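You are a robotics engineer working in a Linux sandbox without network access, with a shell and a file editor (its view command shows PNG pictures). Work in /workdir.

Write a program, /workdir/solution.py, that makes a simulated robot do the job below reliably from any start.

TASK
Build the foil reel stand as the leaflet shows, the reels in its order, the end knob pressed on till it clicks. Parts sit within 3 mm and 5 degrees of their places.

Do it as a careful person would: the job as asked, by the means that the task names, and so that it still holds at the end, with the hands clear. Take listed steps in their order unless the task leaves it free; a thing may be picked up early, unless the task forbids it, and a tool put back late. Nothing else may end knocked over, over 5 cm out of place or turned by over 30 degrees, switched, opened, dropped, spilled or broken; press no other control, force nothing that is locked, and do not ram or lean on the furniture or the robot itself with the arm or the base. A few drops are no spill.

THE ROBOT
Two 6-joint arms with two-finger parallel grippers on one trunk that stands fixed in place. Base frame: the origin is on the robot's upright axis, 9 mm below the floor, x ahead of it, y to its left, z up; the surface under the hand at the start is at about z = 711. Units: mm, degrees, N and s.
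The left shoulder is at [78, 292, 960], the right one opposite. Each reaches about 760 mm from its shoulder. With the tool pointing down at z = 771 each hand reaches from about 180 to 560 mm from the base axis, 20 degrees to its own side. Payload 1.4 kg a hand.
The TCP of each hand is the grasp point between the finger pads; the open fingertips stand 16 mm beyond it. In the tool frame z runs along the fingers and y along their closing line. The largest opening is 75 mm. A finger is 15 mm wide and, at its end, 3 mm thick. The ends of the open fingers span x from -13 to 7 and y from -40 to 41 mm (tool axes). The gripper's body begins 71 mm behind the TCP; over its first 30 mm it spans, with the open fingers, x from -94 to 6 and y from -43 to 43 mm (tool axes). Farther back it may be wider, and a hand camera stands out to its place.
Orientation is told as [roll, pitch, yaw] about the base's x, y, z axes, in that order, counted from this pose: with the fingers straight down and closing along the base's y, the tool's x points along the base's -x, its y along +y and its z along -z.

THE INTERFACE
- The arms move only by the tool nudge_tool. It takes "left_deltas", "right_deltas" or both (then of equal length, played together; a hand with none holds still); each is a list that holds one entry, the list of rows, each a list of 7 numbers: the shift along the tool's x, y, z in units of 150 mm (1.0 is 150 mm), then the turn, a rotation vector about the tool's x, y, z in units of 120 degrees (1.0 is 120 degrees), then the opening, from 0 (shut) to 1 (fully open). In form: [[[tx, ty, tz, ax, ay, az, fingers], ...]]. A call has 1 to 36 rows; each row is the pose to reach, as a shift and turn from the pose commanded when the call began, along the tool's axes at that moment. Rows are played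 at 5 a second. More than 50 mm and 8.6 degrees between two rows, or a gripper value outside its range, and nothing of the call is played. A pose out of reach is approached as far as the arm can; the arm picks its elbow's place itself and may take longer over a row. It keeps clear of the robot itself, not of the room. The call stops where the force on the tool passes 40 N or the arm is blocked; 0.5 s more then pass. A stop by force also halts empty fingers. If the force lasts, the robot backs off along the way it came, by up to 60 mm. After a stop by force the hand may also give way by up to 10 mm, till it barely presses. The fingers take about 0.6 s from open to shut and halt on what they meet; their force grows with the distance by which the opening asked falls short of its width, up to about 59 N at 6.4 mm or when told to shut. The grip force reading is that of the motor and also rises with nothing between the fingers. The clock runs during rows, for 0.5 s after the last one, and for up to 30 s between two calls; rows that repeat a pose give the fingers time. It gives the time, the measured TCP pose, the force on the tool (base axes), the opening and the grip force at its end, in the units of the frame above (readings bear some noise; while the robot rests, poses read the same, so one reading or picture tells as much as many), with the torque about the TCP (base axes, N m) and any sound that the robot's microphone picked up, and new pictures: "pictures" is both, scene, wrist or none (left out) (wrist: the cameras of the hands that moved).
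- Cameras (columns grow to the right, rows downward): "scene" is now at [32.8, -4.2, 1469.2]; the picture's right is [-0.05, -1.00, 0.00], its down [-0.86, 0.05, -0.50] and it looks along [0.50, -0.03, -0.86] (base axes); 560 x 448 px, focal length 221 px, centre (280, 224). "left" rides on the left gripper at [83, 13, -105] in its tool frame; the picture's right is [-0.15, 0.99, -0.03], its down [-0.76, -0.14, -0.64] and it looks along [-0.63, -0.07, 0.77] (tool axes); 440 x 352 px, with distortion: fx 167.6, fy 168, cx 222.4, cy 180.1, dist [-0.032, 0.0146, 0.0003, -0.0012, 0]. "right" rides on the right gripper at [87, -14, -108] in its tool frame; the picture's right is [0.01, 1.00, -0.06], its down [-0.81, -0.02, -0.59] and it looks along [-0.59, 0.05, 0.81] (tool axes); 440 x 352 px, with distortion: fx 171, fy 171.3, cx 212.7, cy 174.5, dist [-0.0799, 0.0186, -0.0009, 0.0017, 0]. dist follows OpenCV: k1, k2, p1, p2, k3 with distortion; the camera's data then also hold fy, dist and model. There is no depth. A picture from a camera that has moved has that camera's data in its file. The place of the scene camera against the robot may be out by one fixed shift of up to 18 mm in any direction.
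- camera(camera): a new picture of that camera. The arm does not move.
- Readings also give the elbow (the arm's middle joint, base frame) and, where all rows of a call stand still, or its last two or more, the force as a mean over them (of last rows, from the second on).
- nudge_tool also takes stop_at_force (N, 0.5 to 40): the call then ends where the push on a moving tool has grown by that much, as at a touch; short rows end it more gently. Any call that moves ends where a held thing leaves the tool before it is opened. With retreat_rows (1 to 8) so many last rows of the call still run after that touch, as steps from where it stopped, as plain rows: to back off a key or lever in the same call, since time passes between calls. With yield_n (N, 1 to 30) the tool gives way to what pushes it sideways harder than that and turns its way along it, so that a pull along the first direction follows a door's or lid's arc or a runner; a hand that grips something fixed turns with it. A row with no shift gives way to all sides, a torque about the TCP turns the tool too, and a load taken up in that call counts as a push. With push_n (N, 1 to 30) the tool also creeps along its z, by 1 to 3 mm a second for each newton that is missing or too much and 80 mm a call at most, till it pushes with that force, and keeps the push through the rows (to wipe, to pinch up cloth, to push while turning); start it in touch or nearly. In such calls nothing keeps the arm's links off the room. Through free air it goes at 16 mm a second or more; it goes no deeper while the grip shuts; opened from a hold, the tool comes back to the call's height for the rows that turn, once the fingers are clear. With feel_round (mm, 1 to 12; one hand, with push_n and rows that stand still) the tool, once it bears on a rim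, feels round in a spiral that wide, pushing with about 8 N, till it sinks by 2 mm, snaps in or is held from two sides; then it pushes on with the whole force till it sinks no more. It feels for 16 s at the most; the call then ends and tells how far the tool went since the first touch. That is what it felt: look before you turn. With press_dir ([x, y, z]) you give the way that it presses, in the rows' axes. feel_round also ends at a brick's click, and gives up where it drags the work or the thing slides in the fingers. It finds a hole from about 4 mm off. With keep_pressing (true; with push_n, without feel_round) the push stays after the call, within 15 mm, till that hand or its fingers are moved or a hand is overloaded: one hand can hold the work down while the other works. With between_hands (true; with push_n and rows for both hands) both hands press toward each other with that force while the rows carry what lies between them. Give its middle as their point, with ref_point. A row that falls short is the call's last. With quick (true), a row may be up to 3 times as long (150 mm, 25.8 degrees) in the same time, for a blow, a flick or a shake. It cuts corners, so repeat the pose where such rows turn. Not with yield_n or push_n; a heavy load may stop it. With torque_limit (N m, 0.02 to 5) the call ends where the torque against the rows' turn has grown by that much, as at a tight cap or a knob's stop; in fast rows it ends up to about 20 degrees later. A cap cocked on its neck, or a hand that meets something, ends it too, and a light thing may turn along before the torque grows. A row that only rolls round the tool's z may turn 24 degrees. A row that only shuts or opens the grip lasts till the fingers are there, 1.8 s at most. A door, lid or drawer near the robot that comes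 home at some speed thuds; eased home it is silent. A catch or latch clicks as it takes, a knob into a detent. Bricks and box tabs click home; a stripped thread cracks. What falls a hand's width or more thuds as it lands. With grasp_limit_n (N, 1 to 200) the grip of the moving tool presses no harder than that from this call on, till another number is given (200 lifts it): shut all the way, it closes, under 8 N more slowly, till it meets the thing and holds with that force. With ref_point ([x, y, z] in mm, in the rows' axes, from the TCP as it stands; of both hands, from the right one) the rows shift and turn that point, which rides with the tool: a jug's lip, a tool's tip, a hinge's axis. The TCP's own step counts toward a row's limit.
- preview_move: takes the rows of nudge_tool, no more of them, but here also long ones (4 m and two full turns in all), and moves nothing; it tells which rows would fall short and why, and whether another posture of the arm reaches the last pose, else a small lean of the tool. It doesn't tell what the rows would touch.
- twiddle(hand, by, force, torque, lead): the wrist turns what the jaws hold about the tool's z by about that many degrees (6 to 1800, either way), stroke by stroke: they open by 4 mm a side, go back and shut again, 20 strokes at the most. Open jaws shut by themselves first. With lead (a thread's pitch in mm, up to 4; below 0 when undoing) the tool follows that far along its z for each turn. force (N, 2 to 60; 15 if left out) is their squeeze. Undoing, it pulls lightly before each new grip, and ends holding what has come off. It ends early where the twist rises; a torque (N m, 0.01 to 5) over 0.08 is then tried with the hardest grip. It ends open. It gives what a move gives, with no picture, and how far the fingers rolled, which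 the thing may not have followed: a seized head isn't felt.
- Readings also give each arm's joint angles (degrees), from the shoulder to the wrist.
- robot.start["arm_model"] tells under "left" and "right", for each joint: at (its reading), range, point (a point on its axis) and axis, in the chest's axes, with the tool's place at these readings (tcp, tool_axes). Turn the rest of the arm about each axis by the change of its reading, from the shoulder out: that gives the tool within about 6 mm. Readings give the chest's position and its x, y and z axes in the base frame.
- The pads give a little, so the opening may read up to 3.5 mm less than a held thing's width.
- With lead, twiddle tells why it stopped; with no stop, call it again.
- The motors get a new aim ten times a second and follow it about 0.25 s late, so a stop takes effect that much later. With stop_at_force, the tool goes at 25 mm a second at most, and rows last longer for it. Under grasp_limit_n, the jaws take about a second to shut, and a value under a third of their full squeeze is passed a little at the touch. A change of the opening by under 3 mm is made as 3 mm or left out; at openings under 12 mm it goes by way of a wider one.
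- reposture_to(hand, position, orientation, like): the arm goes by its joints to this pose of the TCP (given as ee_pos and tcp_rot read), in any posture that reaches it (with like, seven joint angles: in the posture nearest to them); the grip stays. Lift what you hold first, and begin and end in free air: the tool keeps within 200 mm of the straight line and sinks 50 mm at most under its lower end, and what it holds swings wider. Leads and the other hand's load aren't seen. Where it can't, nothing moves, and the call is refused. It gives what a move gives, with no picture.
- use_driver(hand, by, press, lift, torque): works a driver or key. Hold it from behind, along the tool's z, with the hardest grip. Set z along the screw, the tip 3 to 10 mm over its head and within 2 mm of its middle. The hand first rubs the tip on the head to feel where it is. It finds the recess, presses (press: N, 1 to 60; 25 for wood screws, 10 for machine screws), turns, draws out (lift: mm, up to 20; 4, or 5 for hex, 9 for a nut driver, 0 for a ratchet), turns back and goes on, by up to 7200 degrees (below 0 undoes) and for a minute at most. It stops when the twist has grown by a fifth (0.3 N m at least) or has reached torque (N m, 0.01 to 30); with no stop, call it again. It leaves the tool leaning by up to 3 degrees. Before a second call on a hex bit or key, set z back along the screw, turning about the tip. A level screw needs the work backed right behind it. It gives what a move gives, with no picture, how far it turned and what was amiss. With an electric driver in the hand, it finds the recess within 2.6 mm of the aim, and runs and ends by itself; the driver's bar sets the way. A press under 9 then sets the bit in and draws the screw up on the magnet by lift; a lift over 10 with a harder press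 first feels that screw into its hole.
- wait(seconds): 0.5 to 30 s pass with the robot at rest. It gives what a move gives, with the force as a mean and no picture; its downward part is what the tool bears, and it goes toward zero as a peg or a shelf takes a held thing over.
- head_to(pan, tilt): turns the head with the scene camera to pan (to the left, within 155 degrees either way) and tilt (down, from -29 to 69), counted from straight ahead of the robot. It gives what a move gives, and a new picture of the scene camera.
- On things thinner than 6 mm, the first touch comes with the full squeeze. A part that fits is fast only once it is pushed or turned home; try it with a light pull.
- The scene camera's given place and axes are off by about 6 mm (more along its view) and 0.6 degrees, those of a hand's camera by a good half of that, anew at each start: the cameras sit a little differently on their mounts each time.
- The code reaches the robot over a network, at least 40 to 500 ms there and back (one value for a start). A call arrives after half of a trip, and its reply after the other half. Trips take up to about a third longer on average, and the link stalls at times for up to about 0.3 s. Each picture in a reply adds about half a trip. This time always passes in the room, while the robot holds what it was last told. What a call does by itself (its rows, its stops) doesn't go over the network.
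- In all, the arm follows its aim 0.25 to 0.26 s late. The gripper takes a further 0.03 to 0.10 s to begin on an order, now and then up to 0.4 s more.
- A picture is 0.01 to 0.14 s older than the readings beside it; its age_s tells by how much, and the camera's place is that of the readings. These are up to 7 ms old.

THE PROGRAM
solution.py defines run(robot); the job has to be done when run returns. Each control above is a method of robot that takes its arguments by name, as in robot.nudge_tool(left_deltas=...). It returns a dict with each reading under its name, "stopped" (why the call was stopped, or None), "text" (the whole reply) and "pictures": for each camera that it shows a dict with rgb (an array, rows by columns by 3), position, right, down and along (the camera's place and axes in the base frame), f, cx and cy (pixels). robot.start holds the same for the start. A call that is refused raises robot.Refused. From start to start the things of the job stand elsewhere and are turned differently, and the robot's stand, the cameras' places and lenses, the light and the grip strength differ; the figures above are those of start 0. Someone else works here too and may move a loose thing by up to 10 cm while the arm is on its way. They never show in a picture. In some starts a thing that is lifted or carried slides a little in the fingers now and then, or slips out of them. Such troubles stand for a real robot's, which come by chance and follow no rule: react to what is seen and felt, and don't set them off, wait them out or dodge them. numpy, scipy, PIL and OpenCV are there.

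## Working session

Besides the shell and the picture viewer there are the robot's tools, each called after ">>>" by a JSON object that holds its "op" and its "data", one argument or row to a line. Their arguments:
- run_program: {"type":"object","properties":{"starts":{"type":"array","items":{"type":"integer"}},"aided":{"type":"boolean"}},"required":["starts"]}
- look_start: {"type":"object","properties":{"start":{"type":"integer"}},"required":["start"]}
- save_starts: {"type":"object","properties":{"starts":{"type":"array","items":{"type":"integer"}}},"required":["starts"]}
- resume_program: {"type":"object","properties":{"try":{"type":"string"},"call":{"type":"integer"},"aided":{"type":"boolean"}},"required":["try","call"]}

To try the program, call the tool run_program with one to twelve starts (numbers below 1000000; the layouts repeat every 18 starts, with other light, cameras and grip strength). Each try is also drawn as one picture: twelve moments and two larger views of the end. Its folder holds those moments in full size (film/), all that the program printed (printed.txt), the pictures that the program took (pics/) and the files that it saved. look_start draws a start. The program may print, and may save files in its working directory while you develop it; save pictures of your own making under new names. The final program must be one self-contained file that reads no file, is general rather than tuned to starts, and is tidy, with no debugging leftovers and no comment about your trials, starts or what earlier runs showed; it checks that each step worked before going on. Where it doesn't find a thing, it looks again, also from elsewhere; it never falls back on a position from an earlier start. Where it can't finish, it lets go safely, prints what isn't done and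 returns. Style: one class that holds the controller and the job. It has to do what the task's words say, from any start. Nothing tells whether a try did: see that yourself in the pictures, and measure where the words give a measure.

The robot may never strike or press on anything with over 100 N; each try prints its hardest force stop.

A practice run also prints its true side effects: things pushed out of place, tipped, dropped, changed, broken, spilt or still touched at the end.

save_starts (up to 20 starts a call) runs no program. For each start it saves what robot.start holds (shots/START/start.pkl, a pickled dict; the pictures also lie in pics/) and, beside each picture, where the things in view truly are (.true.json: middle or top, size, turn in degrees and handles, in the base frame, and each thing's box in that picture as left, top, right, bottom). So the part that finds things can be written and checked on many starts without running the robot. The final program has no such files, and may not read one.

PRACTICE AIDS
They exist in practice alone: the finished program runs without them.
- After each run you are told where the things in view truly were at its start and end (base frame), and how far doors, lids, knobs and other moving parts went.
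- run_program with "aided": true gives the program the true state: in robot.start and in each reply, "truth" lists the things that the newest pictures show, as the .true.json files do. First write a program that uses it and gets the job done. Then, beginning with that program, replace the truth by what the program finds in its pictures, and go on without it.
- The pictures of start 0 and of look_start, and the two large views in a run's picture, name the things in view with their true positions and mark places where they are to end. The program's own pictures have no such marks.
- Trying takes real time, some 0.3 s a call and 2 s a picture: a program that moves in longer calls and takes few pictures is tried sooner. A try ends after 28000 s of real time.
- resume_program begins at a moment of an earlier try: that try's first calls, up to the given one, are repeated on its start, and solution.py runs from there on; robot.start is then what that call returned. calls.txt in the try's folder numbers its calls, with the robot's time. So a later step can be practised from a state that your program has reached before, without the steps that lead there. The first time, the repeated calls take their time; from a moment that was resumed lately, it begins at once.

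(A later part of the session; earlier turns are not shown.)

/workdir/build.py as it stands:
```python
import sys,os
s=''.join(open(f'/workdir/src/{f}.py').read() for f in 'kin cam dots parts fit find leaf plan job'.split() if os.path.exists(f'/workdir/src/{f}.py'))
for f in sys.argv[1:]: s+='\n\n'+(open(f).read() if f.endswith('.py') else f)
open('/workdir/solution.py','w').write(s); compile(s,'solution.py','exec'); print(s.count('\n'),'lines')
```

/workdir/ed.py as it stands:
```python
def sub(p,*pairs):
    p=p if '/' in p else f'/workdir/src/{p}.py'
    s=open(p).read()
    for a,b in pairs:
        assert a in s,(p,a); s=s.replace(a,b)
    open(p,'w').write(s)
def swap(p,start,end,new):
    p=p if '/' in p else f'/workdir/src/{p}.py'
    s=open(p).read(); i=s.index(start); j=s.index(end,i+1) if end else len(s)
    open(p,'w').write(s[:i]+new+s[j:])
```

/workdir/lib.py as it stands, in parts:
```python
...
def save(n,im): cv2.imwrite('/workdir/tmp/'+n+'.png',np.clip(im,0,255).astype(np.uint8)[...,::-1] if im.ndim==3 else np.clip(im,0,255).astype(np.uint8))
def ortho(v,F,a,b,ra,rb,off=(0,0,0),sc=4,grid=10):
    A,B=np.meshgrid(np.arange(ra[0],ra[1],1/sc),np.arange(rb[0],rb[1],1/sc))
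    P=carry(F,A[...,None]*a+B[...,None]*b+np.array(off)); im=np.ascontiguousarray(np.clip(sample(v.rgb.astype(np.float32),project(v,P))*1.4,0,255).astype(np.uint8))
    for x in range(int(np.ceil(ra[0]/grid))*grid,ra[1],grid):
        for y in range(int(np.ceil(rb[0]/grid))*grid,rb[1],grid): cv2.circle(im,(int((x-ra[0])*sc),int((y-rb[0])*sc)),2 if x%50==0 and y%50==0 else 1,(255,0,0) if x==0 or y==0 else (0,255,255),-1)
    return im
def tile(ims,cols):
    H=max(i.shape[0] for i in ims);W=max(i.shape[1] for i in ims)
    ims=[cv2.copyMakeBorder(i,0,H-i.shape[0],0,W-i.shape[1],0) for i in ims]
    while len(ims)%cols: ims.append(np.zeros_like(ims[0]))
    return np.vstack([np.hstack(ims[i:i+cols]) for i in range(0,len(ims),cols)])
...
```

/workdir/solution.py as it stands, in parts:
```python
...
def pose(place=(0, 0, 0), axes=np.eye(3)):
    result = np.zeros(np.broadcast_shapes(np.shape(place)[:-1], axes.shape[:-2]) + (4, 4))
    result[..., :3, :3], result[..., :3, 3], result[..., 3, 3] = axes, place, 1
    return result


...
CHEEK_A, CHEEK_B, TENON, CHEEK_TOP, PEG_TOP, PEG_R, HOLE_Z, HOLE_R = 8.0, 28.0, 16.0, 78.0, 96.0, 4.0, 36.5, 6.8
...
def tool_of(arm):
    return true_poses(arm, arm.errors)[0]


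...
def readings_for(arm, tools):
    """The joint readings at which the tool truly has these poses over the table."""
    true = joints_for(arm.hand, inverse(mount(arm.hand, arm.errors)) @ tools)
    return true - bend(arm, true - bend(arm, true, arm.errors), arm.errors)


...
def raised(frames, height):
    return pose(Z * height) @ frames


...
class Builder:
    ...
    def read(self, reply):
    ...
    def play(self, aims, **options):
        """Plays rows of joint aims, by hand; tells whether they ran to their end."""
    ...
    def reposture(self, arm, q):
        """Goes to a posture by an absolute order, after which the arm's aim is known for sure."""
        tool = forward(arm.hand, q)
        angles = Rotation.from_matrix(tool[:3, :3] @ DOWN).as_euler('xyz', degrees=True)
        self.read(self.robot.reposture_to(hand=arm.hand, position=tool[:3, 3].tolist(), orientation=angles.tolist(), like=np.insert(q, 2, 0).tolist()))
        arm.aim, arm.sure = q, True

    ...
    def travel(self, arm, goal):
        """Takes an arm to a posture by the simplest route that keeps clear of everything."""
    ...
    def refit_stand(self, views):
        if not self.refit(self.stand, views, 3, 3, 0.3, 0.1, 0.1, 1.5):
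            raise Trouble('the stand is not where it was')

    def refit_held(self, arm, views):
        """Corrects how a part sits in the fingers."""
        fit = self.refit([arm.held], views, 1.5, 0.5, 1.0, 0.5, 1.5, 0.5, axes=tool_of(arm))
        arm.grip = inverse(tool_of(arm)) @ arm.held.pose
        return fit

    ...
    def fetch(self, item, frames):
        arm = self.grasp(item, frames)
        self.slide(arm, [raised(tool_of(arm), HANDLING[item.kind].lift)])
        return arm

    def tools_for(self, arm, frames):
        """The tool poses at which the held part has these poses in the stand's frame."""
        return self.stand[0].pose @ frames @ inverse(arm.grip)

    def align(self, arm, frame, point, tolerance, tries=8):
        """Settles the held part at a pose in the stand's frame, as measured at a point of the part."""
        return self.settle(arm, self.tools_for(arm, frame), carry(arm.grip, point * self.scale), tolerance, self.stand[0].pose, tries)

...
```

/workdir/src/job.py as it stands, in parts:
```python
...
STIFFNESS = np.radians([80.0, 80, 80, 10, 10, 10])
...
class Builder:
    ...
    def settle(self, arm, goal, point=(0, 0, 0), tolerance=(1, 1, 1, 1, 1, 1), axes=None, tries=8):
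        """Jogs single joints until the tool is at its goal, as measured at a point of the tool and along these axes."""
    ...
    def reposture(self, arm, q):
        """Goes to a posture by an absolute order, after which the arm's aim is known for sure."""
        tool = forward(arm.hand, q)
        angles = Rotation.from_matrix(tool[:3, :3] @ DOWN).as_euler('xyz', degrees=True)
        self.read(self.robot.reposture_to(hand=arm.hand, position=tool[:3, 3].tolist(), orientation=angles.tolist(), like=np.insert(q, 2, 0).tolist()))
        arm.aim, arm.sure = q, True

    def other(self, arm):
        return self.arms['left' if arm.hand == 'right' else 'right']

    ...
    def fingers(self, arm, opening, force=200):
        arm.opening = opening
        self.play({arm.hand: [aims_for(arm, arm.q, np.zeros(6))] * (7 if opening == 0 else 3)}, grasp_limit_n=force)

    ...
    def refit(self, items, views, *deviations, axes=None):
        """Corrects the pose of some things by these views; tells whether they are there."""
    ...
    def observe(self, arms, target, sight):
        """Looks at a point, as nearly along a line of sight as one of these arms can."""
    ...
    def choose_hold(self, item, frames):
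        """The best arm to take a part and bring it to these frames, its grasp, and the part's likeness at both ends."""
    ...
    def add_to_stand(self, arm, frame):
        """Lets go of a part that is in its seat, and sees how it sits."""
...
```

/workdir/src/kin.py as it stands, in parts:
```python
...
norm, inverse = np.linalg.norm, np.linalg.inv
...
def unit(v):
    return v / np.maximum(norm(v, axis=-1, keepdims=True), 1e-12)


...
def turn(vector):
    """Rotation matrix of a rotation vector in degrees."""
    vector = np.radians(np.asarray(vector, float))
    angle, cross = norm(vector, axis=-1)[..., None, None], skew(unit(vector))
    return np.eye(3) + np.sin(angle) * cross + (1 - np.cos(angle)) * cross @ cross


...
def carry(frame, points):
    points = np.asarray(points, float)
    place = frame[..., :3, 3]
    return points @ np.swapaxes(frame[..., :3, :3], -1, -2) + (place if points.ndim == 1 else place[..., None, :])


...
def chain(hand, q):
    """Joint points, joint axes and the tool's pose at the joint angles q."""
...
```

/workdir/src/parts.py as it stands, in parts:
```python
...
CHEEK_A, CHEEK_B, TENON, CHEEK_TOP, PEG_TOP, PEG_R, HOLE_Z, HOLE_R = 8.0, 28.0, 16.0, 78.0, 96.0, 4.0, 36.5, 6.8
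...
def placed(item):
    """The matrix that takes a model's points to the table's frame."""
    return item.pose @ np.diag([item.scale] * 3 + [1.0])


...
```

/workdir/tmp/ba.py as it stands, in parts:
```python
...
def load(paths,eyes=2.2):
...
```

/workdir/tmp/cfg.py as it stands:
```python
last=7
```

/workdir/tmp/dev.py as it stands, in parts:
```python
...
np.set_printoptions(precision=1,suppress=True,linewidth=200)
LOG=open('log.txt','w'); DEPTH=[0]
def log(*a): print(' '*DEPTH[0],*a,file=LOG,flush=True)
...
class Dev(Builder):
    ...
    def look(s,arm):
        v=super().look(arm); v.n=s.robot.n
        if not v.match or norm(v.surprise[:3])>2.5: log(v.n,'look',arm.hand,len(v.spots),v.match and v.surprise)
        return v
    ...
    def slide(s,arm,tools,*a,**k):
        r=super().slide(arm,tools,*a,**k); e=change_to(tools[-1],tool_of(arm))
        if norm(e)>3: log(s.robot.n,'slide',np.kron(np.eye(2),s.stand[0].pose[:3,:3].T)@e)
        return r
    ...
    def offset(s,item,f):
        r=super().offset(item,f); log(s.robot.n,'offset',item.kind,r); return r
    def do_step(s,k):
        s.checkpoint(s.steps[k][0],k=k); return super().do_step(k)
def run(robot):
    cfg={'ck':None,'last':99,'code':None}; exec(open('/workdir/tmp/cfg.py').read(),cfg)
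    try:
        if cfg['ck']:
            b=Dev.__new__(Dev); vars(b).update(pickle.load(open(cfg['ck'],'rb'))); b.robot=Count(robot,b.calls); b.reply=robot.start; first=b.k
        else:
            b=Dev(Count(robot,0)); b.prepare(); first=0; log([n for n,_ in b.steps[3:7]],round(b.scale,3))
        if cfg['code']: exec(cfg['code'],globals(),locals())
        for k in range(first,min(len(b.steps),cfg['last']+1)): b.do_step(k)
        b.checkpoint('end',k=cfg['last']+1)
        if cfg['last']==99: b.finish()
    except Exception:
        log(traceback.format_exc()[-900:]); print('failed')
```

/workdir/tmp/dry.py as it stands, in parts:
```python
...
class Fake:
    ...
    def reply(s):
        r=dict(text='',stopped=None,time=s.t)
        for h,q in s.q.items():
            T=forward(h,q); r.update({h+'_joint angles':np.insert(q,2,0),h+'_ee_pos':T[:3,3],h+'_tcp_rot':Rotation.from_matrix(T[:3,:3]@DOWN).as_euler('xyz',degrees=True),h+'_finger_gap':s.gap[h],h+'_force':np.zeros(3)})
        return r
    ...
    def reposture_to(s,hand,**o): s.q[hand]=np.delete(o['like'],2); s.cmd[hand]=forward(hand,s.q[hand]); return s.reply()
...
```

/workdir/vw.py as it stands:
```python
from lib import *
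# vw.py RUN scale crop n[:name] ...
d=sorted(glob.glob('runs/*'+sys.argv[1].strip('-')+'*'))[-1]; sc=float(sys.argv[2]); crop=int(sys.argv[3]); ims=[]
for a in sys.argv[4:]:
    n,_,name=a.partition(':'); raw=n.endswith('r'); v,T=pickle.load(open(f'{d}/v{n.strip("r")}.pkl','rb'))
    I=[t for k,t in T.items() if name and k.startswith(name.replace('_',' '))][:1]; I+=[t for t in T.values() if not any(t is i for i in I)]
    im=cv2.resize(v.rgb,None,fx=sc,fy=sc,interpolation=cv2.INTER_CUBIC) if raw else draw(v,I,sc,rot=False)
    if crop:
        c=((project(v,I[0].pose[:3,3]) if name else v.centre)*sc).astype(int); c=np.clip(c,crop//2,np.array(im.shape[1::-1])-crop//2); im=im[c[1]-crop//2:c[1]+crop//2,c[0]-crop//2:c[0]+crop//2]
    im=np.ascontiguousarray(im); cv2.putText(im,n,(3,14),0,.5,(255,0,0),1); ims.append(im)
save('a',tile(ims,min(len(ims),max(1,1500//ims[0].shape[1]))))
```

View /workdir/tmp/a.png

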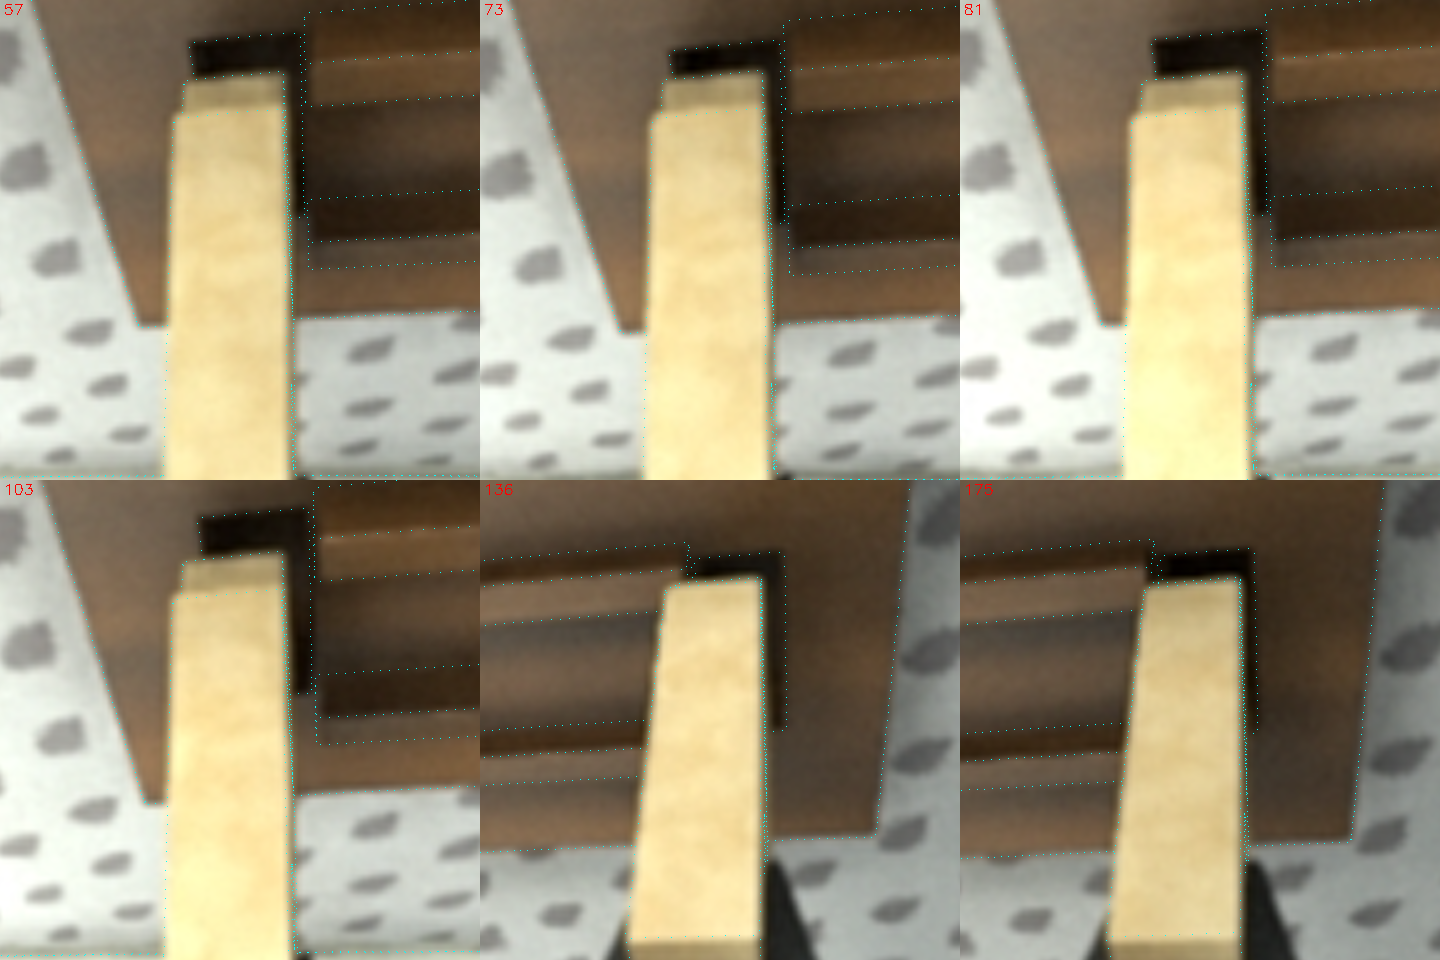

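```bash
cd /workdir && cat > go.sh <<'E'
#!/bin/bash
# go.sh LAST [run call [codefile]]
cd /workdir; echo "last=$1" > tmp/cfg.py; [ -n "$2" ] && echo "ck='$(ls -d /workdir/runs/$2*|tail -1)/ck_$3.pkl'" >> tmp/cfg.py; [ -n "$4" ] && echo "code=open('/workdir/$4').read()" >> tmp/cfg.py; python3 build.py tmp/dev.py; python3 -m pyflakes solution.py 2>/dev/null | head
E
python3 - <<'E'
import sys; sys.path.insert(0,'/workdir')
from ed import *
sub('/workdir/tmp/dev.py',("exec(cfg['code'],globals(),locals())","exec(cfg['code'],dict(globals(),b=b))"),
("    def do_step(s,k):","""    def read(s,r):
        super().read(r); REC.append({h:(np.array(a.aim),a.q,a.sure,r[h+'_force'],r[h+'_ft_torque'],a.held and a.held.kind) for h,a in s.arms.items()}|{'n':s.robot.n})
    def do_step(s,k):"""),("LOG=open","REC=[]; LOG=open"),("print('failed')","print('failed')\n    pickle.dump(REC,open('rec.pkl','wb'))"))
E
cat > tmp/x1.py <<'E'
name,frames=b.steps[1]; item=b.things[name]
arm=b.fetch(item,b.stand[0].pose@frames)
b.travel(arm,readings_for(arm,b.tools_for(arm,frames[-1])))
mouth=raised(frames[0],TENON*b.scale)
for dx,dy,F in ((2,0,4),(2,2.5,4),(2,-2.5,8),(3,1,8)):
    v=[b.look(arm)]; b.refit_held(arm,v); b.refit_stand(v)
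    st=pose((dx,dy,3.5))@mouth
    b.slide(arm,[b.tools_for(arm,pose((3,0,12))@st),b.tools_for(arm,pose((3,0,4))@st),b.tools_for(arm,st)],.15)
    b.align(arm,st,-Z*TENON,(.7,.7,1,1,1,.6),3); b.offset(item,mouth)
    t=b.reply['time']
    b.play({arm.hand:[arm.aim]*5},push_n=F,feel_round=5,press_dir=(-tool_of(arm)[2,:3]).tolist())
    log('dt',b.reply['time']-t,b.reply[arm.hand+'_force']); b.offset(item,mouth)
    arm.aim=arm.q; arm.sure=False
    v=[b.look(arm)]; b.refit_stand(v)
    b.slide(arm,[raised(tool_of(arm),60)]); b.reposture(arm,readings_for(arm,b.tools_for(arm,frames[-1])))
E
./go.sh 0 019 42 tmp/x1.py
```

```text
1665 lines
```

>>> {"op": "resume_program", "data": {
  "try": "019_start17",
  "call": 42
}}

```text
start 17: the program ran to its end; ended at 223 s after 43 calls; force stops 0; side effects: reel cheek is still touched; picture: runs/020_start17/film.png
truly, at the start (base frame, mm): reel stand base middle [499.0, -58.0, 707.0], turned -80.0 degrees; stand cheek middle [466.0, 203.0, 750.0], turned -90.0 degrees; stand cheek middle [468.0, 136.0, 750.0], turned -92.0 degrees; copper foil reel middle [312.0, 118.0, 726.0], turned -114.0 degrees; silver foil reel middle [311.0, 242.0, 726.0], turned 85.0 degrees; red foil reel middle [312.0, 56.0, 726.0], turned -114.0 degrees; dark foil reel middle [311.0, 180.0, 726.0], turned -118.0 degrees; steel spindle middle [285.0, -280.0, 713.0], turned -1.0 degrees; top bar middle [417.0, -330.0, 701.0], turned -16.0 degrees; blue end knob middle [283.0, -77.0, 709.0], turned -90.0 degrees; leaflet middle [692.0, -127.0, 834.0], turned -92.0 degrees
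truly, at the end (base frame, mm): reel stand base middle [426.0, -32.0, 707.0], turned -89.0 degrees; stand cheek middle [430.0, -116.0, 805.0], turned -88.0 degrees; copper foil reel middle [312.0, 118.0, 726.0], turned -114.0 degrees; red foil reel middle [312.0, 56.0, 726.0], turned -114.0 degrees; steel spindle middle [285.0, -280.0, 713.0], turned -1.0 degrees; top bar middle [417.0, -330.0, 701.0], turned -16.0 degrees; blue end knob middle [283.0, -77.0, 709.0], turned -90.0 degrees; leaflet middle [692.0, -127.0, 834.0], turned -92.0 degrees
```

```bash
cd /workdir && ./lg "" 70
```

```text
runs/020_start17
 45 fit cheek 0.99/101 [0.3 0.1 0.5 0 0 -0.1]
 50 settle [1.8 0.7 -1.1 -0.2 -0.2 0.2] 4 ->0.6
 51 fingers left 0 14.5 52.7 [0 0 -0.1]
 54 fit cheek 0.98/64 [-2.6 -0.6 1.6 0.3 -2 -0.4]
 54 fit base 0.96/211 [0.2 0 -0.7 -0.1 0 0.1]
 58 settle [1.6 0.1 0.3 0.4 0 -0.2] 3 ->1.6
 58 offset cheek [2.8 0 4.2 0.5 -0.3 0.2]
 !! 59 nudge_tool None ['the left tool went since the first touch: [4.3, 9.4, -0.3]']
 dt 17.30000000000001 [-4.4, 4.9, 3.8]
 59 offset cheek [1.7 15.7 1.1 3.9 -4.5 1.3]
 60 look left 83 [-3.9 0.2 1.2 0.5 0.4 -0.2]
 60 fit base 0.98/249 [0.6 3.2 -0.8 0.1 -0.3 0.2]
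 61 slide [-6.3 -5.8 -25.5 -2.7 3.6 -0.3]
 63 fit cheek 1.00/71 [-0.3 0.1 0.6 0 -0.4 0 ]
 63 fit base 0.97/194 [-0.6 -3.2 0.5 0 0.1 -0.4]
 65 settle [-0.1 2.1 0.7 0.2 -0.2 -0.1] 1 ->0.9
 65 offset cheek [2.5 2.3 3 0.1 0.3 0 ]
 !! 66 nudge_tool None ['the left tool went since the first touch: [4.1, 8.9, -0.3]']
 dt 17.19999999999999 [-4.6, 5.5, 5.4]
 66 offset cheek [4.3 18.4 2.3 3.5 -4.4 0.2]
 67 look left 87 [-3.6 0 0.5 0.5 0.5 -0.2]
 67 fit base 0.97/210 [0.3 3.2 0 0.1 -0.1 0.3]
 68 slide [-6 -6.9 -26.4 -3 3.9 -0.3]
 70 look left 101 [3.5 1.7 1.9 -0.3 -0.2 0.4]
 70 fit cheek 0.98/70 [-0.1 0.1 0 0 0.2 0 ]
 70 fit base 0.95/199 [0.6 -5.8 -0.7 -0.1 0.1 -0.6]
 73 settle [0.7 1.1 -0.2 -0.3 -0.2 -0.1] 2 ->0.6
 73 offset cheek [2.1 -2.4 3.7 0.1 0.5 0.1]
 !! 74 nudge_tool None ['the left tool went since the first touch: [-0.2, -1.4, 0.3]']
 dt 19.19999999999999 [2.3, -1.2, 10.4]
 74 offset cheek [16.9 4.2 3 5.8 -3.4 -0.4]
 75 look left 72 [1.9 3.3 0.6 0.6 0.3 0.3]
 75 fit base 0.98/221 [2.6 2.8 0.1 0.1 -0.1 0.5]
 76 slide [-17.3 -14.9 -39.2 -4.5 4.2 0.3]
 78 look left 93 [-3.5 0.2 -1.4 0.4 0.2 -0.3]
 78 fit cheek 0.98/77 [0.4 0.3 -0.3 0 0 0.3]
 78 fit base 0.96/175 [-3.3 1.8 1 0 0.1 0 ]
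 81 settle [0.4 2.6 -0.8 0.3 0.1 0.4] 2 ->0.4
 81 offset cheek [3.1 0.9 3.7 0.3 0.2 0.1]
 !! 82 nudge_tool None ['the left tool went since the first touch: [-0.4, -1.0, 1.0]']
 dt 19.599999999999994 [1.9, -2.1, 10.6]
 82 offset cheek [23.3 12 2.6 8.9 -8 1.6]
 83 look left 69 [2.7 3.8 0.9 0.8 0.5 0.4]
 83 fit base 0.91/180 [4.4 -3.4 -0.5 -0.1 -0.1 0.1]
 84 slide [-25 -22.7 -51.3 -7.7 8 -0.6]
 == CK 85 end t 222.5
```

```bash
cd /workdir && cat > tmp/fa.py <<'E'
from lib import *
R=pickle.load(open(glob.glob(f'runs/{sys.argv[1]}*/rec.pkl')[0],'rb'))
for r in R:
    h=sys.argv[2]; aim,q,sure,F,T,held=r[h]
    P,A,t=chain(h,q); tau=(A*(np.cross(t[:3,3]-P,F)/1000+T)).sum(1)
    print(r['n'],int(sure),aim-q,-tau/STIFFNESS-(aim-q))
E
./py tmp/fa.py 020 left | sed 's/  */ /g' | head -44
```

```text
43 1 [-0.74 -1.19 0.9 1.36 -1.31 0.71] [ 0.68 1.34 -0.15 3.21 1.34 -0.2 ]
44 1 [ 0.45 1.62 1.18 -2.49 1.29 0.97] [-0.47 -0.89 -0.41 5. -1.23 -0.97]
46 1 [ 0.16 1.82 0.95 -2.24 -0.13 0.05] [-0.16 -1.22 -0.54 3.29 -0. -0.11]
47 1 [-0.26 -0.42 -0.12 -1.18 0.03 -0.14] [ 0.3 0.97 0.56 2.38 -0.34 0.47]
48 1 [-0.39 -0.07 -0.12 1.71 -0.01 0.05] [ 0.29 0.14 0.14 -1.56 0.26 0.14]
49 1 [-0.38 -0.25 -0.13 -0.56 0.01 0.03] [ 0.27 0.12 0.23 1.18 0.44 -0.3 ]
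50 1 [-0.4 -0.3 -0.11 -0.02 -0.1 0.05] [ 0.71 0.22 0.26 0.87 -0.77 -0.01]
51 1 [-0.4 -0.32 -0.12 -0.08 0.01 -0. ] [ 0.25 0.33 0.02 -0.46 0.61 0.16]
52 1 [-0.39 -2.16 -1.55 1.45 0.12 -0.1 ] [ 0.51 1.04 0.54 -4.43 -0.26 0.49]
53 1 [-0.65 1.78 0.33 -1.64 0.42 0.29] [ 0.61 -1.63 -0.15 2.35 -0.29 -0.15]
55 1 [-0.75 -2.3 -0.02 -1.2 -1.1 -0.4 ] [ 0.22 2.31 1.1 9.9 2.68 -1.29]
56 1 [-0.41 -0.38 -0.22 -0.04 0.02 -0.21] [ 0.18 0.57 0.65 2.83 0.27 -0.2 ]
57 1 [-0.39 -0.46 -0.21 -0.11 0.11 0.12] [ 0.51 -0.24 -0.28 -1.36 -0.06 0.17]
58 1 [-0.45 -0.46 -0.25 -0.14 0.08 -0.16] [ 0.52 -0.04 -0.06 -0.5 -0.11 0.29]
59 1 [ 0.86 2.99 -9.48 11.17 -0.07 0.04] [ -0.74 -2.38 8.8 -17.95 -1.22 0.9 ]
61 0 [ 0.28 -6.53 0.83 -1.61 0.16 0.28] [-0.22 5.58 -1.41 0.74 0.25 -0.61]
62 0 [ 0.03 -8.09 4.13 -2.9 0.16 0.18] [ 0.36 7.74 -5.06 -3.31 -1.33 0.62]
64 1 [ 0.34 -3.31 1.88 -2.29 -1.03 -0.24] [-0.68 3.31 -0.76 11.42 2.26 -1.19]
65 1 [ 0.29 -0.55 -0.27 -0.15 -0.05 -0.06] [-0.66 0.49 0.24 0.22 1.07 -0.04]
66 1 [ 1.66 3.55 -10.26 12.12 0.58 1.03] [ -1.45 -2.36 9.85 -18.67 -2.3 -0.03]
68 0 [ 0.19 -7.03 1.71 -2.51 0.12 0.11] [-0.03 6.54 -1.93 2.91 -0.09 -0.55]
69 0 [-0.35 -7.56 2.54 -2.71 0.04 -0.11] [ 0.94 6.83 -3.94 -5.99 -1.5 1.79]
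71 1 [ 0.23 -1.03 2.19 -3.03 -0.06 -0.27] [-0.17 2.36 -0.78 9.31 -0.37 -0.35]
72 1 [ 0.39 -0.47 -0.26 -0.09 0.4 0.05] [-0.54 0.72 0.65 2.14 0.11 -0.14]
73 1 [ 0.4 -0.52 -0.17 -0.26 0.08 -0.01] [-0.27 0.07 -0.51 -3.53 -0.52 0.62]
74 1 [-0.93 2.74 -9.12 12.01 -2.42 0.12] [ 1.26 1.33 11.8 -5.66 -0.09 0.05]
76 0 [ 0.47 -5.49 -3.72 -0.03 1.28 -0.74] [-0.02 4.44 3. -1.52 -2.1 1.13]
77 0 [ 2.14 -7.86 4.35 -2.61 2.03 -0.58] [-1.73 7.3 -5.54 -5. -3.15 1.51]
79 1 [-0.79 -2.84 1.24 -1.72 -1.01 -0.85] [ 0.34 2.79 -0.3 9.59 2.5 -0.62]
80 1 [-0.43 -0.45 -0.31 -0.38 1.16 -0.12] [ 0.17 0.28 0.39 1.65 -0.06 -0.04]
81 1 [-0.39 -0.51 -0.21 -0.25 0.12 0.03] [ 0.23 0.71 0.4 1.01 -0.04 -0.28]
82 1 [ -1.8 5.43 -16.64 21.1 -3.17 -1.91] [ 1.78 -1.1 19.66 -12.46 1.38 1.32]
84 0 [ 0.47 -7.84 -0.35 -5.85 2.02 -0.03] [-0.27 7.01 -0.11 5.37 -2.17 -0.01]
85 0 [ 1.1 -10.46 11.09 -12.16 2.91 0.64] [ -0.93 10.04 -12.17 5.09 -3.62 0.08]
```

```bash
cd /workdir && python3 - <<'E'
from ed import *
sub('job',("""        self.read(self.robot.reposture_to(hand=arm.hand, position=tool[:3, 3].tolist(), orientation=angles.tolist(), like=np.insert(q, 2, 0).tolist()))
        arm.aim, arm.sure = q, True
""","""        reply = self.robot.reposture_to(hand=arm.hand, position=tool[:3, 3].tolist(), orientation=angles.tolist(), like=np.insert(q, 2, 0).tolist())
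        arm.aim, arm.sure = q, True
        self.read(reply)
"""))
E
cat > tmp/x1.py <<'E'
for step in (1,2):
  name,frames=b.steps[step]; item=b.things[name]
  arm=b.fetch(item,b.stand[0].pose@frames)
  mouth=raised(frames[0],TENON*b.scale); side=np.sign(mouth[0,3])
  for k,(dx,dy,lean) in enumerate(((0,0,1),(0,0,-1),(1.5,1.5,1),(-1.5,-1.5,1),(1.5,-1.5,-1),(-1.5,1.5,-1))):
    inward=np.array([-side,lean,0]); corner=(inward*(CHEEK_A,20,0)-Z*TENON)*b.scale
    def tilted(share,ahead,height): return pose(inward*ahead+(dx,dy,height))@mouth@pose(corner,turn(share*np.cross(Z,inward*(12,5,0))))@pose(-corner)
    if k==0: b.travel(arm,readings_for(arm,b.tools_for(arm,tilted(1,-4,30))))
    else: b.slide(arm,[b.tools_for(arm,tilted(1,-4,30))])
    v=[b.look(arm)]; b.refit_held(arm,v); b.refit_stand(v)
    b.slide(arm,[b.tools_for(arm,tilted(1,-2.5,4))],.2)
    b.align(arm,tilted(1,-2.5,4),corner,(.7,.7,1.2,1,1,.7),4)
    b.slide(arm,b.tools_for(arm,np.array([tilted(1,-2.5,-2),tilted(1,4,-3.5),tilted(.5,4,-9)])),.06)
    b.offset(item,tilted(.5,.8,-9))
    b.slide(arm,b.tools_for(arm,np.array([tilted(0,2,-14),tilted(0,0,-19)])),.1)
    b.offset(item,frames[0])
    if k<5: b.slide(arm,[raised(tool_of(arm),35)])
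  b.add_to_stand(arm,frames[0])
E
./go.sh 0 019 42 tmp/x1.py
```

```text
1666 lines
```

>>> {"op": "resume_program", "data": {
  "try": "019_start17",
  "call": 42
}}

```text
start 17: the program ran to its end; ended at 327 s after 117 calls; force stops 0; side effects: none; picture: runs/021_start17/film.png
truly, at the start (base frame, mm): reel stand base middle [499.0, -58.0, 707.0], turned -80.0 degrees; stand cheek middle [466.0, 203.0, 750.0], turned -90.0 degrees; stand cheek middle [468.0, 136.0, 750.0], turned -92.0 degrees; copper foil reel middle [312.0, 118.0, 726.0], turned -114.0 degrees; silver foil reel middle [311.0, 242.0, 726.0], turned 85.0 degrees; red foil reel middle [312.0, 56.0, 726.0], turned -114.0 degrees; dark foil reel middle [311.0, 180.0, 726.0], turned -118.0 degrees; steel spindle middle [285.0, -280.0, 713.0], turned -1.0 degrees; top bar middle [417.0, -330.0, 701.0], turned -16.0 degrees; blue end knob middle [283.0, -77.0, 709.0], turned -90.0 degrees; leaflet middle [692.0, -127.0, 834.0], turned -92.0 degrees
truly, at the end (base frame, mm): reel stand base middle [426.0, -32.0, 707.0], turned -88.0 degrees; stand cheek middle [425.0, 37.0, 750.0], turned -89.0 degrees; stand cheek middle [428.0, -103.0, 750.0], turned -88.0 degrees; copper foil reel middle [312.0, 118.0, 726.0], turned -114.0 degrees; silver foil reel middle [311.0, 242.0, 726.0], turned 85.0 degrees; red foil reel middle [312.0, 56.0, 726.0], turned -114.0 degrees; dark foil reel middle [311.0, 180.0, 726.0], turned -118.0 degrees; steel spindle middle [285.0, -280.0, 713.0], turned -1.0 degrees; top bar middle [417.0, -330.0, 701.0], turned -16.0 degrees; blue end knob middle [283.0, -77.0, 709.0], turned -90.0 degrees; leaflet middle [692.0, -127.0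, 834.0], turned -92.0 degrees
```

```bash
cd /workdir && ./lg "" 170 | grep -v 'slide\|settle'
```

```text
runs/021_start17
 45 fit cheek 0.97/89 [0.4 0.1 0.5 0 0 0 ]
 51 fingers left 0 14.5 52.9 [0.1 0 0 ]
 54 fit cheek 0.99/66 [-2.6 -0.5 1.6 0.1 -1.8 -0.4]
 54 fit base 0.95/234 [0.1 0 -0.7 -0.1 0 0 ]
 58 offset cheek [2.3 1.8 2.1 0 -1 -0.6]
 59 offset cheek [1.4 2.4 1.9 0.4 -0.4 0.1]
 62 fit cheek 0.92/69 [-0.3 0 0.2 0.1 -0.5 0 ]
 62 fit base 0.96/179 [-0.2 -0.2 -0.1 0 0 0 ]
 65 offset cheek [1.4 0.3 10.2 1.2 -1 0 ]
 66 offset cheek [5.4 5.2 16.5 1.4 -0.7 0.2]
 69 fit cheek 0.97/66 [0.2 0.1 0.1 0 -0.3 0 ]
 69 fit base 0.96/229 [-0.4 0.1 0 0 0 -0.1]
 73 offset cheek [1.6 2 9.2 -0.1 -0.7 -0.7]
 74 offset cheek [5.4 8.1 16.3 1.9 -0.3 -0.1]
 77 fit cheek 0.95/67 [0.1 0.1 0.1 -0.2 0 -0.2]
 77 fit base 0.97/234 [-0.1 0.1 0 0 0 0 ]
 82 offset cheek [3.2 3.7 2.4 0.3 -1.1 -0.3]
 83 offset cheek [0.7 2.4 1.6 1 -0.4 0.3]
 86 fit cheek 0.93/68 [-0.2 0 0 0.1 0.5 0.2]
 86 fit base 0.97/175 [-0.2 -0.1 -0.1 0 0 -0.1]
 90 offset cheek [0.2 1 10 1.1 -0.6 0.2]
 91 offset cheek [7.1 5.2 16.3 2.1 -0.8 0.2]
 94 fit cheek 0.92/66 [0 -0.1 0.1 0.1 0.1 0.1]
 94 fit base 0.95/181 [0.1 0.2 0.2 0 0 0.1]
 97 offset cheek [3.2 1.4 3.9 0.9 -1.3 0 ]
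 98 offset cheek [1.4 2.9 1.3 0.1 -0.4 0.1]
 99 fingers left 29.5 29.5 0.0 [0.4 -0.1 0.5]
 101 fit base 0.97/146 [0.3 0.3 -0.2 0 0 0.1]
 101 fit cheek 1.00/60 [0.1 -0.2 0.4 -0.1 -0.1 0.1]
 103 fit cheek 1.00/49 [0.1 0 0.2 0 0 0 ]
 105 fingers left 0 14.6 53.1 [1.2 -0.3 -0.8]
 108 fit cheek 0.89/55 [-2.3 -0.3 -0.5 0.3 -1.1 -0.4]
 108 fit base 0.93/359 [-0.3 -0.4 0.4 0.1 0.1 -0.2]
 114 offset cheek [-0.5 0.8 3.7 -0.6 0.7 -0.3]
 115 offset cheek [0.6 0.5 0.8 0.2 0 -0.3]
 118 fit cheek 0.94/57 [-0.2 -0.1 0.2 0.1 0 0 ]
 118 fit base 0.94/393 [0.2 0.2 -0.1 0 0 0 ]
 124 offset cheek [-0.8 0 4.3 0.7 1 -0.1]
 125 offset cheek [-0.1 -0.8 0.7 -0.2 0 -0.3]
 128 fit cheek 0.89/54 [0.1 0.1 -0.2 -0.1 -0.1 0 ]
 128 fit base 0.92/370 [0 -0.4 0.2 0 0 0.1]
 131 offset cheek [-1.8 -1.6 5.1 -0.9 1.2 -0.4]
 132 offset cheek [0.8 0.7 1 -0.1 0.2 -0.5]
 135 fit cheek 0.94/55 [0 0 -0.1 -0.1 0 -0.1]
 135 fit base 0.93/369 [0.1 0 0.1 0 0 0 ]
 139 offset cheek [1.2 1.5 3.5 -0.6 0.6 -0.3]
 140 offset cheek [-0.1 -0.4 0.9 0.1 -0.1 -0.3]
 143 fit cheek 0.95/54 [-0.1 0 0.6 0 0.2 0.1]
 143 fit base 0.95/389 [0.1 0.1 -0.2 0 0 0 ]
 145 offset cheek [-2 1.5 3.4 0.8 0.8 -0.3]
 146 offset cheek [0.4 -0.8 0.4 0.4 0.5 -0.1]
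 149 fit cheek 0.96/56 [-0.1 0 0.2 0 0.1 0 ]
 149 fit base 0.94/398 [0 -0.1 0.1 0 0 0.1]
 155 offset cheek [0.9 -1.2 2.6 0.4 0.5 0 ]
 156 offset cheek [0.4 0.7 0.1 -0.2 -0.3 -0.2]
 157 fingers left 29.6 29.6 0.0 [0.5 0 0.1]
 159 fit base 0.94/326 [-0.2 -0.1 0.1 0 0 0 ]
 159 fit cheek 1.00/52 [0.7 0.6 0.1 0 0 0 ]
 == CK 159 end t 327.3
```

```bash
cd /workdir && cat > tmp/x2.py <<'E'
name,frames=b.steps[1]; item=b.things[name]
arm, grasp, width, first, last = b.choose_hold(item, b.stand[0].pose@frames)
arm.opening=width+15; P0=item.pose; tool=item.pose@first@grasp
log('pose',P0[:3,3],'tool z',tool[:3,2],'scale',b.scale)
def see(t):
    v=b.look(arm); item.pose=P0 if not arm.held else item.pose
    log(t,np.kron(np.eye(2),tool[:3,:3].T)@v.surprise,'drive',arm.aim-arm.q)
    b.refit([item],[v],1.5,.5,1,.5,1.5,.5,axes=tool); item.pose=P0
b.travel(arm,readings_for(arm,raised(tool,68))); see('hover')
b.slide(arm,[raised(tool,30)]); see('half')
b.slide(arm,[tool]); see('down')
b.settle(arm,tool,tries=4); see('settled')
b.fingers(arm,0); see('shut')
arm.held,arm.grip=item,inverse(tool_of(arm))@P0
b.slide(arm,[raised(tool_of(arm),8)]); see('up8')
b.slide(arm,[raised(tool_of(arm),27)]); see('up35')
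b.slide(arm,[raised(tool_of(arm),60)]); see('up95')
E
./go.sh 0 019 42 tmp/x2.py
```

```text
1666 lines
```

>>> {"op": "resume_program", "data": {
  "try": "019_start17",
  "call": 42
}}

```text
start 17: the program ran to its end; ended at 110 s after 15 calls; force stops 0; side effects: reel cheek is still touched; picture: runs/022_start17/film.png
truly, at the start (base frame, mm): reel stand base middle [499.0, -58.0, 707.0], turned -80.0 degrees; stand cheek middle [466.0, 203.0, 750.0], turned -90.0 degrees; stand cheek middle [468.0, 136.0, 750.0], turned -92.0 degrees; copper foil reel middle [312.0, 118.0, 726.0], turned -114.0 degrees; silver foil reel middle [311.0, 242.0, 726.0], turned 85.0 degrees; red foil reel middle [312.0, 56.0, 726.0], turned -114.0 degrees; dark foil reel middle [311.0, 180.0, 726.0], turned -118.0 degrees; steel spindle middle [285.0, -280.0, 713.0], turned -1.0 degrees; top bar middle [417.0, -330.0, 701.0], turned -16.0 degrees; blue end knob middle [283.0, -77.0, 709.0], turned -90.0 degrees; leaflet middle [692.0, -127.0, 834.0], turned -92.0 degrees
truly, at the end (base frame, mm): reel stand base middle [426.0, -33.0, 707.0], turned -88.0 degrees; stand cheek middle [466.0, 203.0, 750.0], turned -90.0 degrees; stand cheek middle [463.0, 137.0, 843.0], turned -91.0 degrees; copper foil reel middle [312.0, 118.0, 726.0], turned -114.0 degrees; silver foil reel middle [311.0, 242.0, 726.0], turned 85.0 degrees; red foil reel middle [312.0, 56.0, 726.0], turned -114.0 degrees; dark foil reel middle [311.0, 180.0, 726.0], turned -118.0 degrees; steel spindle middle [285.0, -280.0, 713.0], turned -1.0 degrees; top bar middle [417.0, -330.0, 701.0], turned -16.0 degrees; blue end knob middle [283.0, -77.0, 709.0], turned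 -90.0 degrees; leaflet middle [692.0, -127.0, 834.0], turned -92.0 degrees
```

```bash
cd /workdir && ./lg "" 170 | grep -v 'slide\|settle '
```

```text
runs/022_start17
 pose [463.9 125.2 19.5] tool z [0.6 0 -0.8] scale 0.9511035214269882
 hover [0.1 -0.1 0.1 0.1 -0.3 -0.2] drive [ 0.7 1.6 1 -2.1 1.5 0.9]
 44 fit cheek 0.98/87 [-0.3 0.4 -1 0.1 -0.3 0.1]
 half [0.4 0.1 -0.6 0.1 0.1 0 ] drive [ 0.4 1.4 0.9 -1.6 0 -0.5]
 46 fit cheek 0.96/80 [-0.4 0.5 -0.3 -0.1 -0.5 -0.1]
 down [0.1 0.2 -0.4 0.1 0 0 ] drive [ 0.3 1.5 1 -1.9 0 -1.2]
 48 fit cheek 0.93/86 [-0.2 0.2 0.1 0 -0.4 -0.1]
 settled [-0.1 0.3 -0.1 0.1 0 0.1] drive [0.3 1.5 1 -1.9 0 -1.2]
 49 fit cheek 0.91/82 [-0.2 0.3 0 -0.1 -0.5 -0.2]
 50 fingers left 0 14.5 53.2 [0.5 0.2 0.5]
 shut [0.4 0.1 -0.2 0 0.2 0 ] drive [ 0.4 -0.2 -0.1 0 -0.1 0.2]
 51 fit cheek 0.91/70 [-0.4 0 0 -0.5 -0.5 0 ]
 up8 [0.1 0.1 -0.1 0 0 0 ] drive [ 0.4 -2.3 -1.1 1.1 0 0 ]
 53 fit cheek 0.91/63 [-0.4 0 0.2 -0.4 -0.7 -0.2]
 up35 [0.2 0.1 -0.5 0 0.1 0 ] drive [ 0.4 -2.2 -1 1 0 0 ]
 55 fit cheek 0.93/68 [-1.5 -0.2 0.8 -0.3 -1.4 -0.2]
 up95 [-0.1 0.1 -0.1 0.1 0 0 ] drive [0.4 -2.1 -1.3 0.8 -0.1 0 ]
 57 fit cheek 0.99/67 [-1.6 -0.2 1 -0.4 -1.2 0 ]
 == CK 57 end t 109.8
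```

```bash
cd /workdir && cat > tmp/x2.py <<'E'
name,frames=b.steps[1]; item=b.things[name]
arm=b.fetch(item,b.stand[0].pose@frames)
b.travel(arm,readings_for(arm,b.tools_for(arm,raised(frames[-1],50))))
v=[b.look(arm)]
o=b.other(arm)
for s in ((-1,0,-.1),(-1,.7,-.1)):
    v+=b.observe([o],item.pose[:3,3]+Z*10,b.stand[0].pose[:3,:3]@s)
    d=unit(item.pose[:3,3]-v[-1].pose[:3,3])
b.refit_held(arm,v); b.refit_stand(v)
E
./go.sh 0 019 42 tmp/x2.py
```

```text
1666 lines
```

>>> {"op": "resume_program", "data": {
  "try": "019_start17",
  "call": 42
}}

```text
start 17: the program ran to its end; ended at 120 s after 13 calls; force stops 0; side effects: reel cheek is still touched; picture: runs/023_start17/film.png
truly, at the start (base frame, mm): reel stand base middle [499.0, -58.0, 707.0], turned -80.0 degrees; stand cheek middle [466.0, 203.0, 750.0], turned -90.0 degrees; stand cheek middle [468.0, 136.0, 750.0], turned -92.0 degrees; copper foil reel middle [312.0, 118.0, 726.0], turned -114.0 degrees; silver foil reel middle [311.0, 242.0, 726.0], turned 85.0 degrees; red foil reel middle [312.0, 56.0, 726.0], turned -114.0 degrees; dark foil reel middle [311.0, 180.0, 726.0], turned -118.0 degrees; steel spindle middle [285.0, -280.0, 713.0], turned -1.0 degrees; top bar middle [417.0, -330.0, 701.0], turned -16.0 degrees; blue end knob middle [283.0, -77.0, 709.0], turned -90.0 degrees; leaflet middle [692.0, -127.0, 834.0], turned -92.0 degrees
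truly, at the end (base frame, mm): reel stand base middle [426.0, -33.0, 707.0], turned -88.0 degrees; stand cheek middle [466.0, 203.0, 750.0], turned -90.0 degrees; stand cheek middle [427.0, -100.0, 844.0], turned -88.0 degrees; copper foil reel middle [312.0, 118.0, 726.0], turned -114.0 degrees; silver foil reel middle [311.0, 242.0, 726.0], turned 85.0 degrees; red foil reel middle [312.0, 56.0, 726.0], turned -114.0 degrees; dark foil reel middle [311.0, 180.0, 726.0], turned -118.0 degrees; steel spindle middle [285.0, -280.0, 713.0], turned -1.0 degrees; top bar middle [417.0, -330.0, 701.0], turned -16.0 degrees; blue end knob middle [283.0, -77.0, 709.0], turned -90.0 degrees; leaflet middle [692.0, -127.0, 834.0], turned -92.0 degrees
```

```bash
cd /workdir && ./lg "" 170 | grep -v 'slide\|settle '; ls runs/023*/
```

```text
runs/023_start17
 45 fit cheek 0.97/73 [0.3 0 0.3 0 0 0.3]
 48 fingers left 0 14.5 53.4 [0 0 0.]
 55 fit cheek 0.86/285 [-0.9 -0.6 0.2 -0.1 -0.2 -0.3]
 55 fit base 0.98/459 [0.3 -0.4 -0.2 0 -0.1 0 ]
 == CK 55 end t 120.0
calls.txt
ck_55.pkl
film
film.png
log.txt
pics
printed.txt
rec.pkl
solution.py
v45.pkl
v51.pkl
v53.pkl
v55.pkl
```

```bash
cd /workdir && ./py vw.py 023 5 740 53:cheek_1 55:cheek_1 && echo ok
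```

```text
ok
```

View /workdir/tmp/a.png

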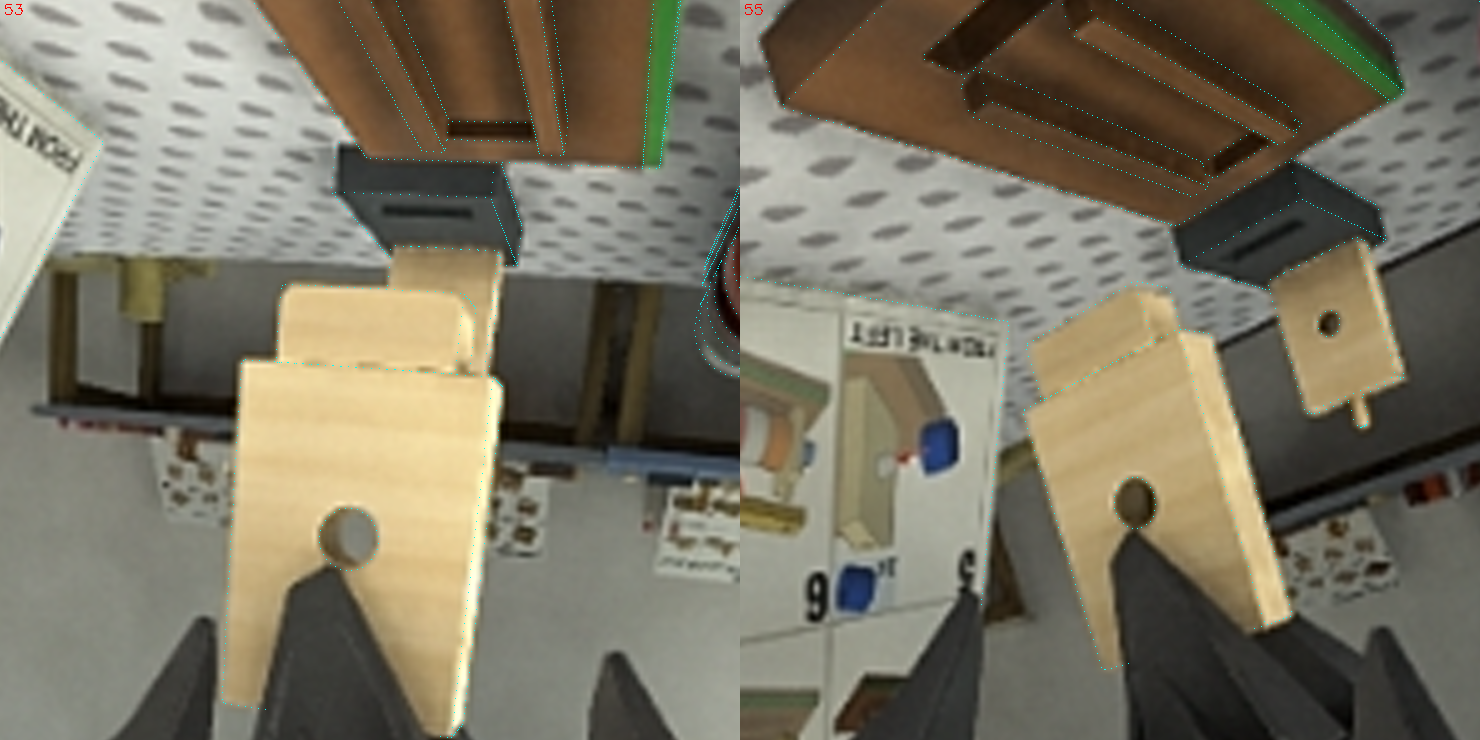

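```bash
cd /workdir && cat > tmp/o1.py <<'E'
from lib import *
ims=[]
for n in (53,55):
    v,T=pickle.load(open(f'runs/023_start17/v{n}.pkl','rb')); it=T['cheek 1']; F=placed(it); s=np.sign(carry(inverse(F),v.pose[:3,3])[0])
    v.rgb=v.rgb/1.4
    ims.append(ortho(v,F,Y,-Z,(-35,35),(-50,25),(8*s,0,0),9,5))
save('a',tile(ims,2))
E
./py tmp/o1.py && echo ok
```

```text
ok
```

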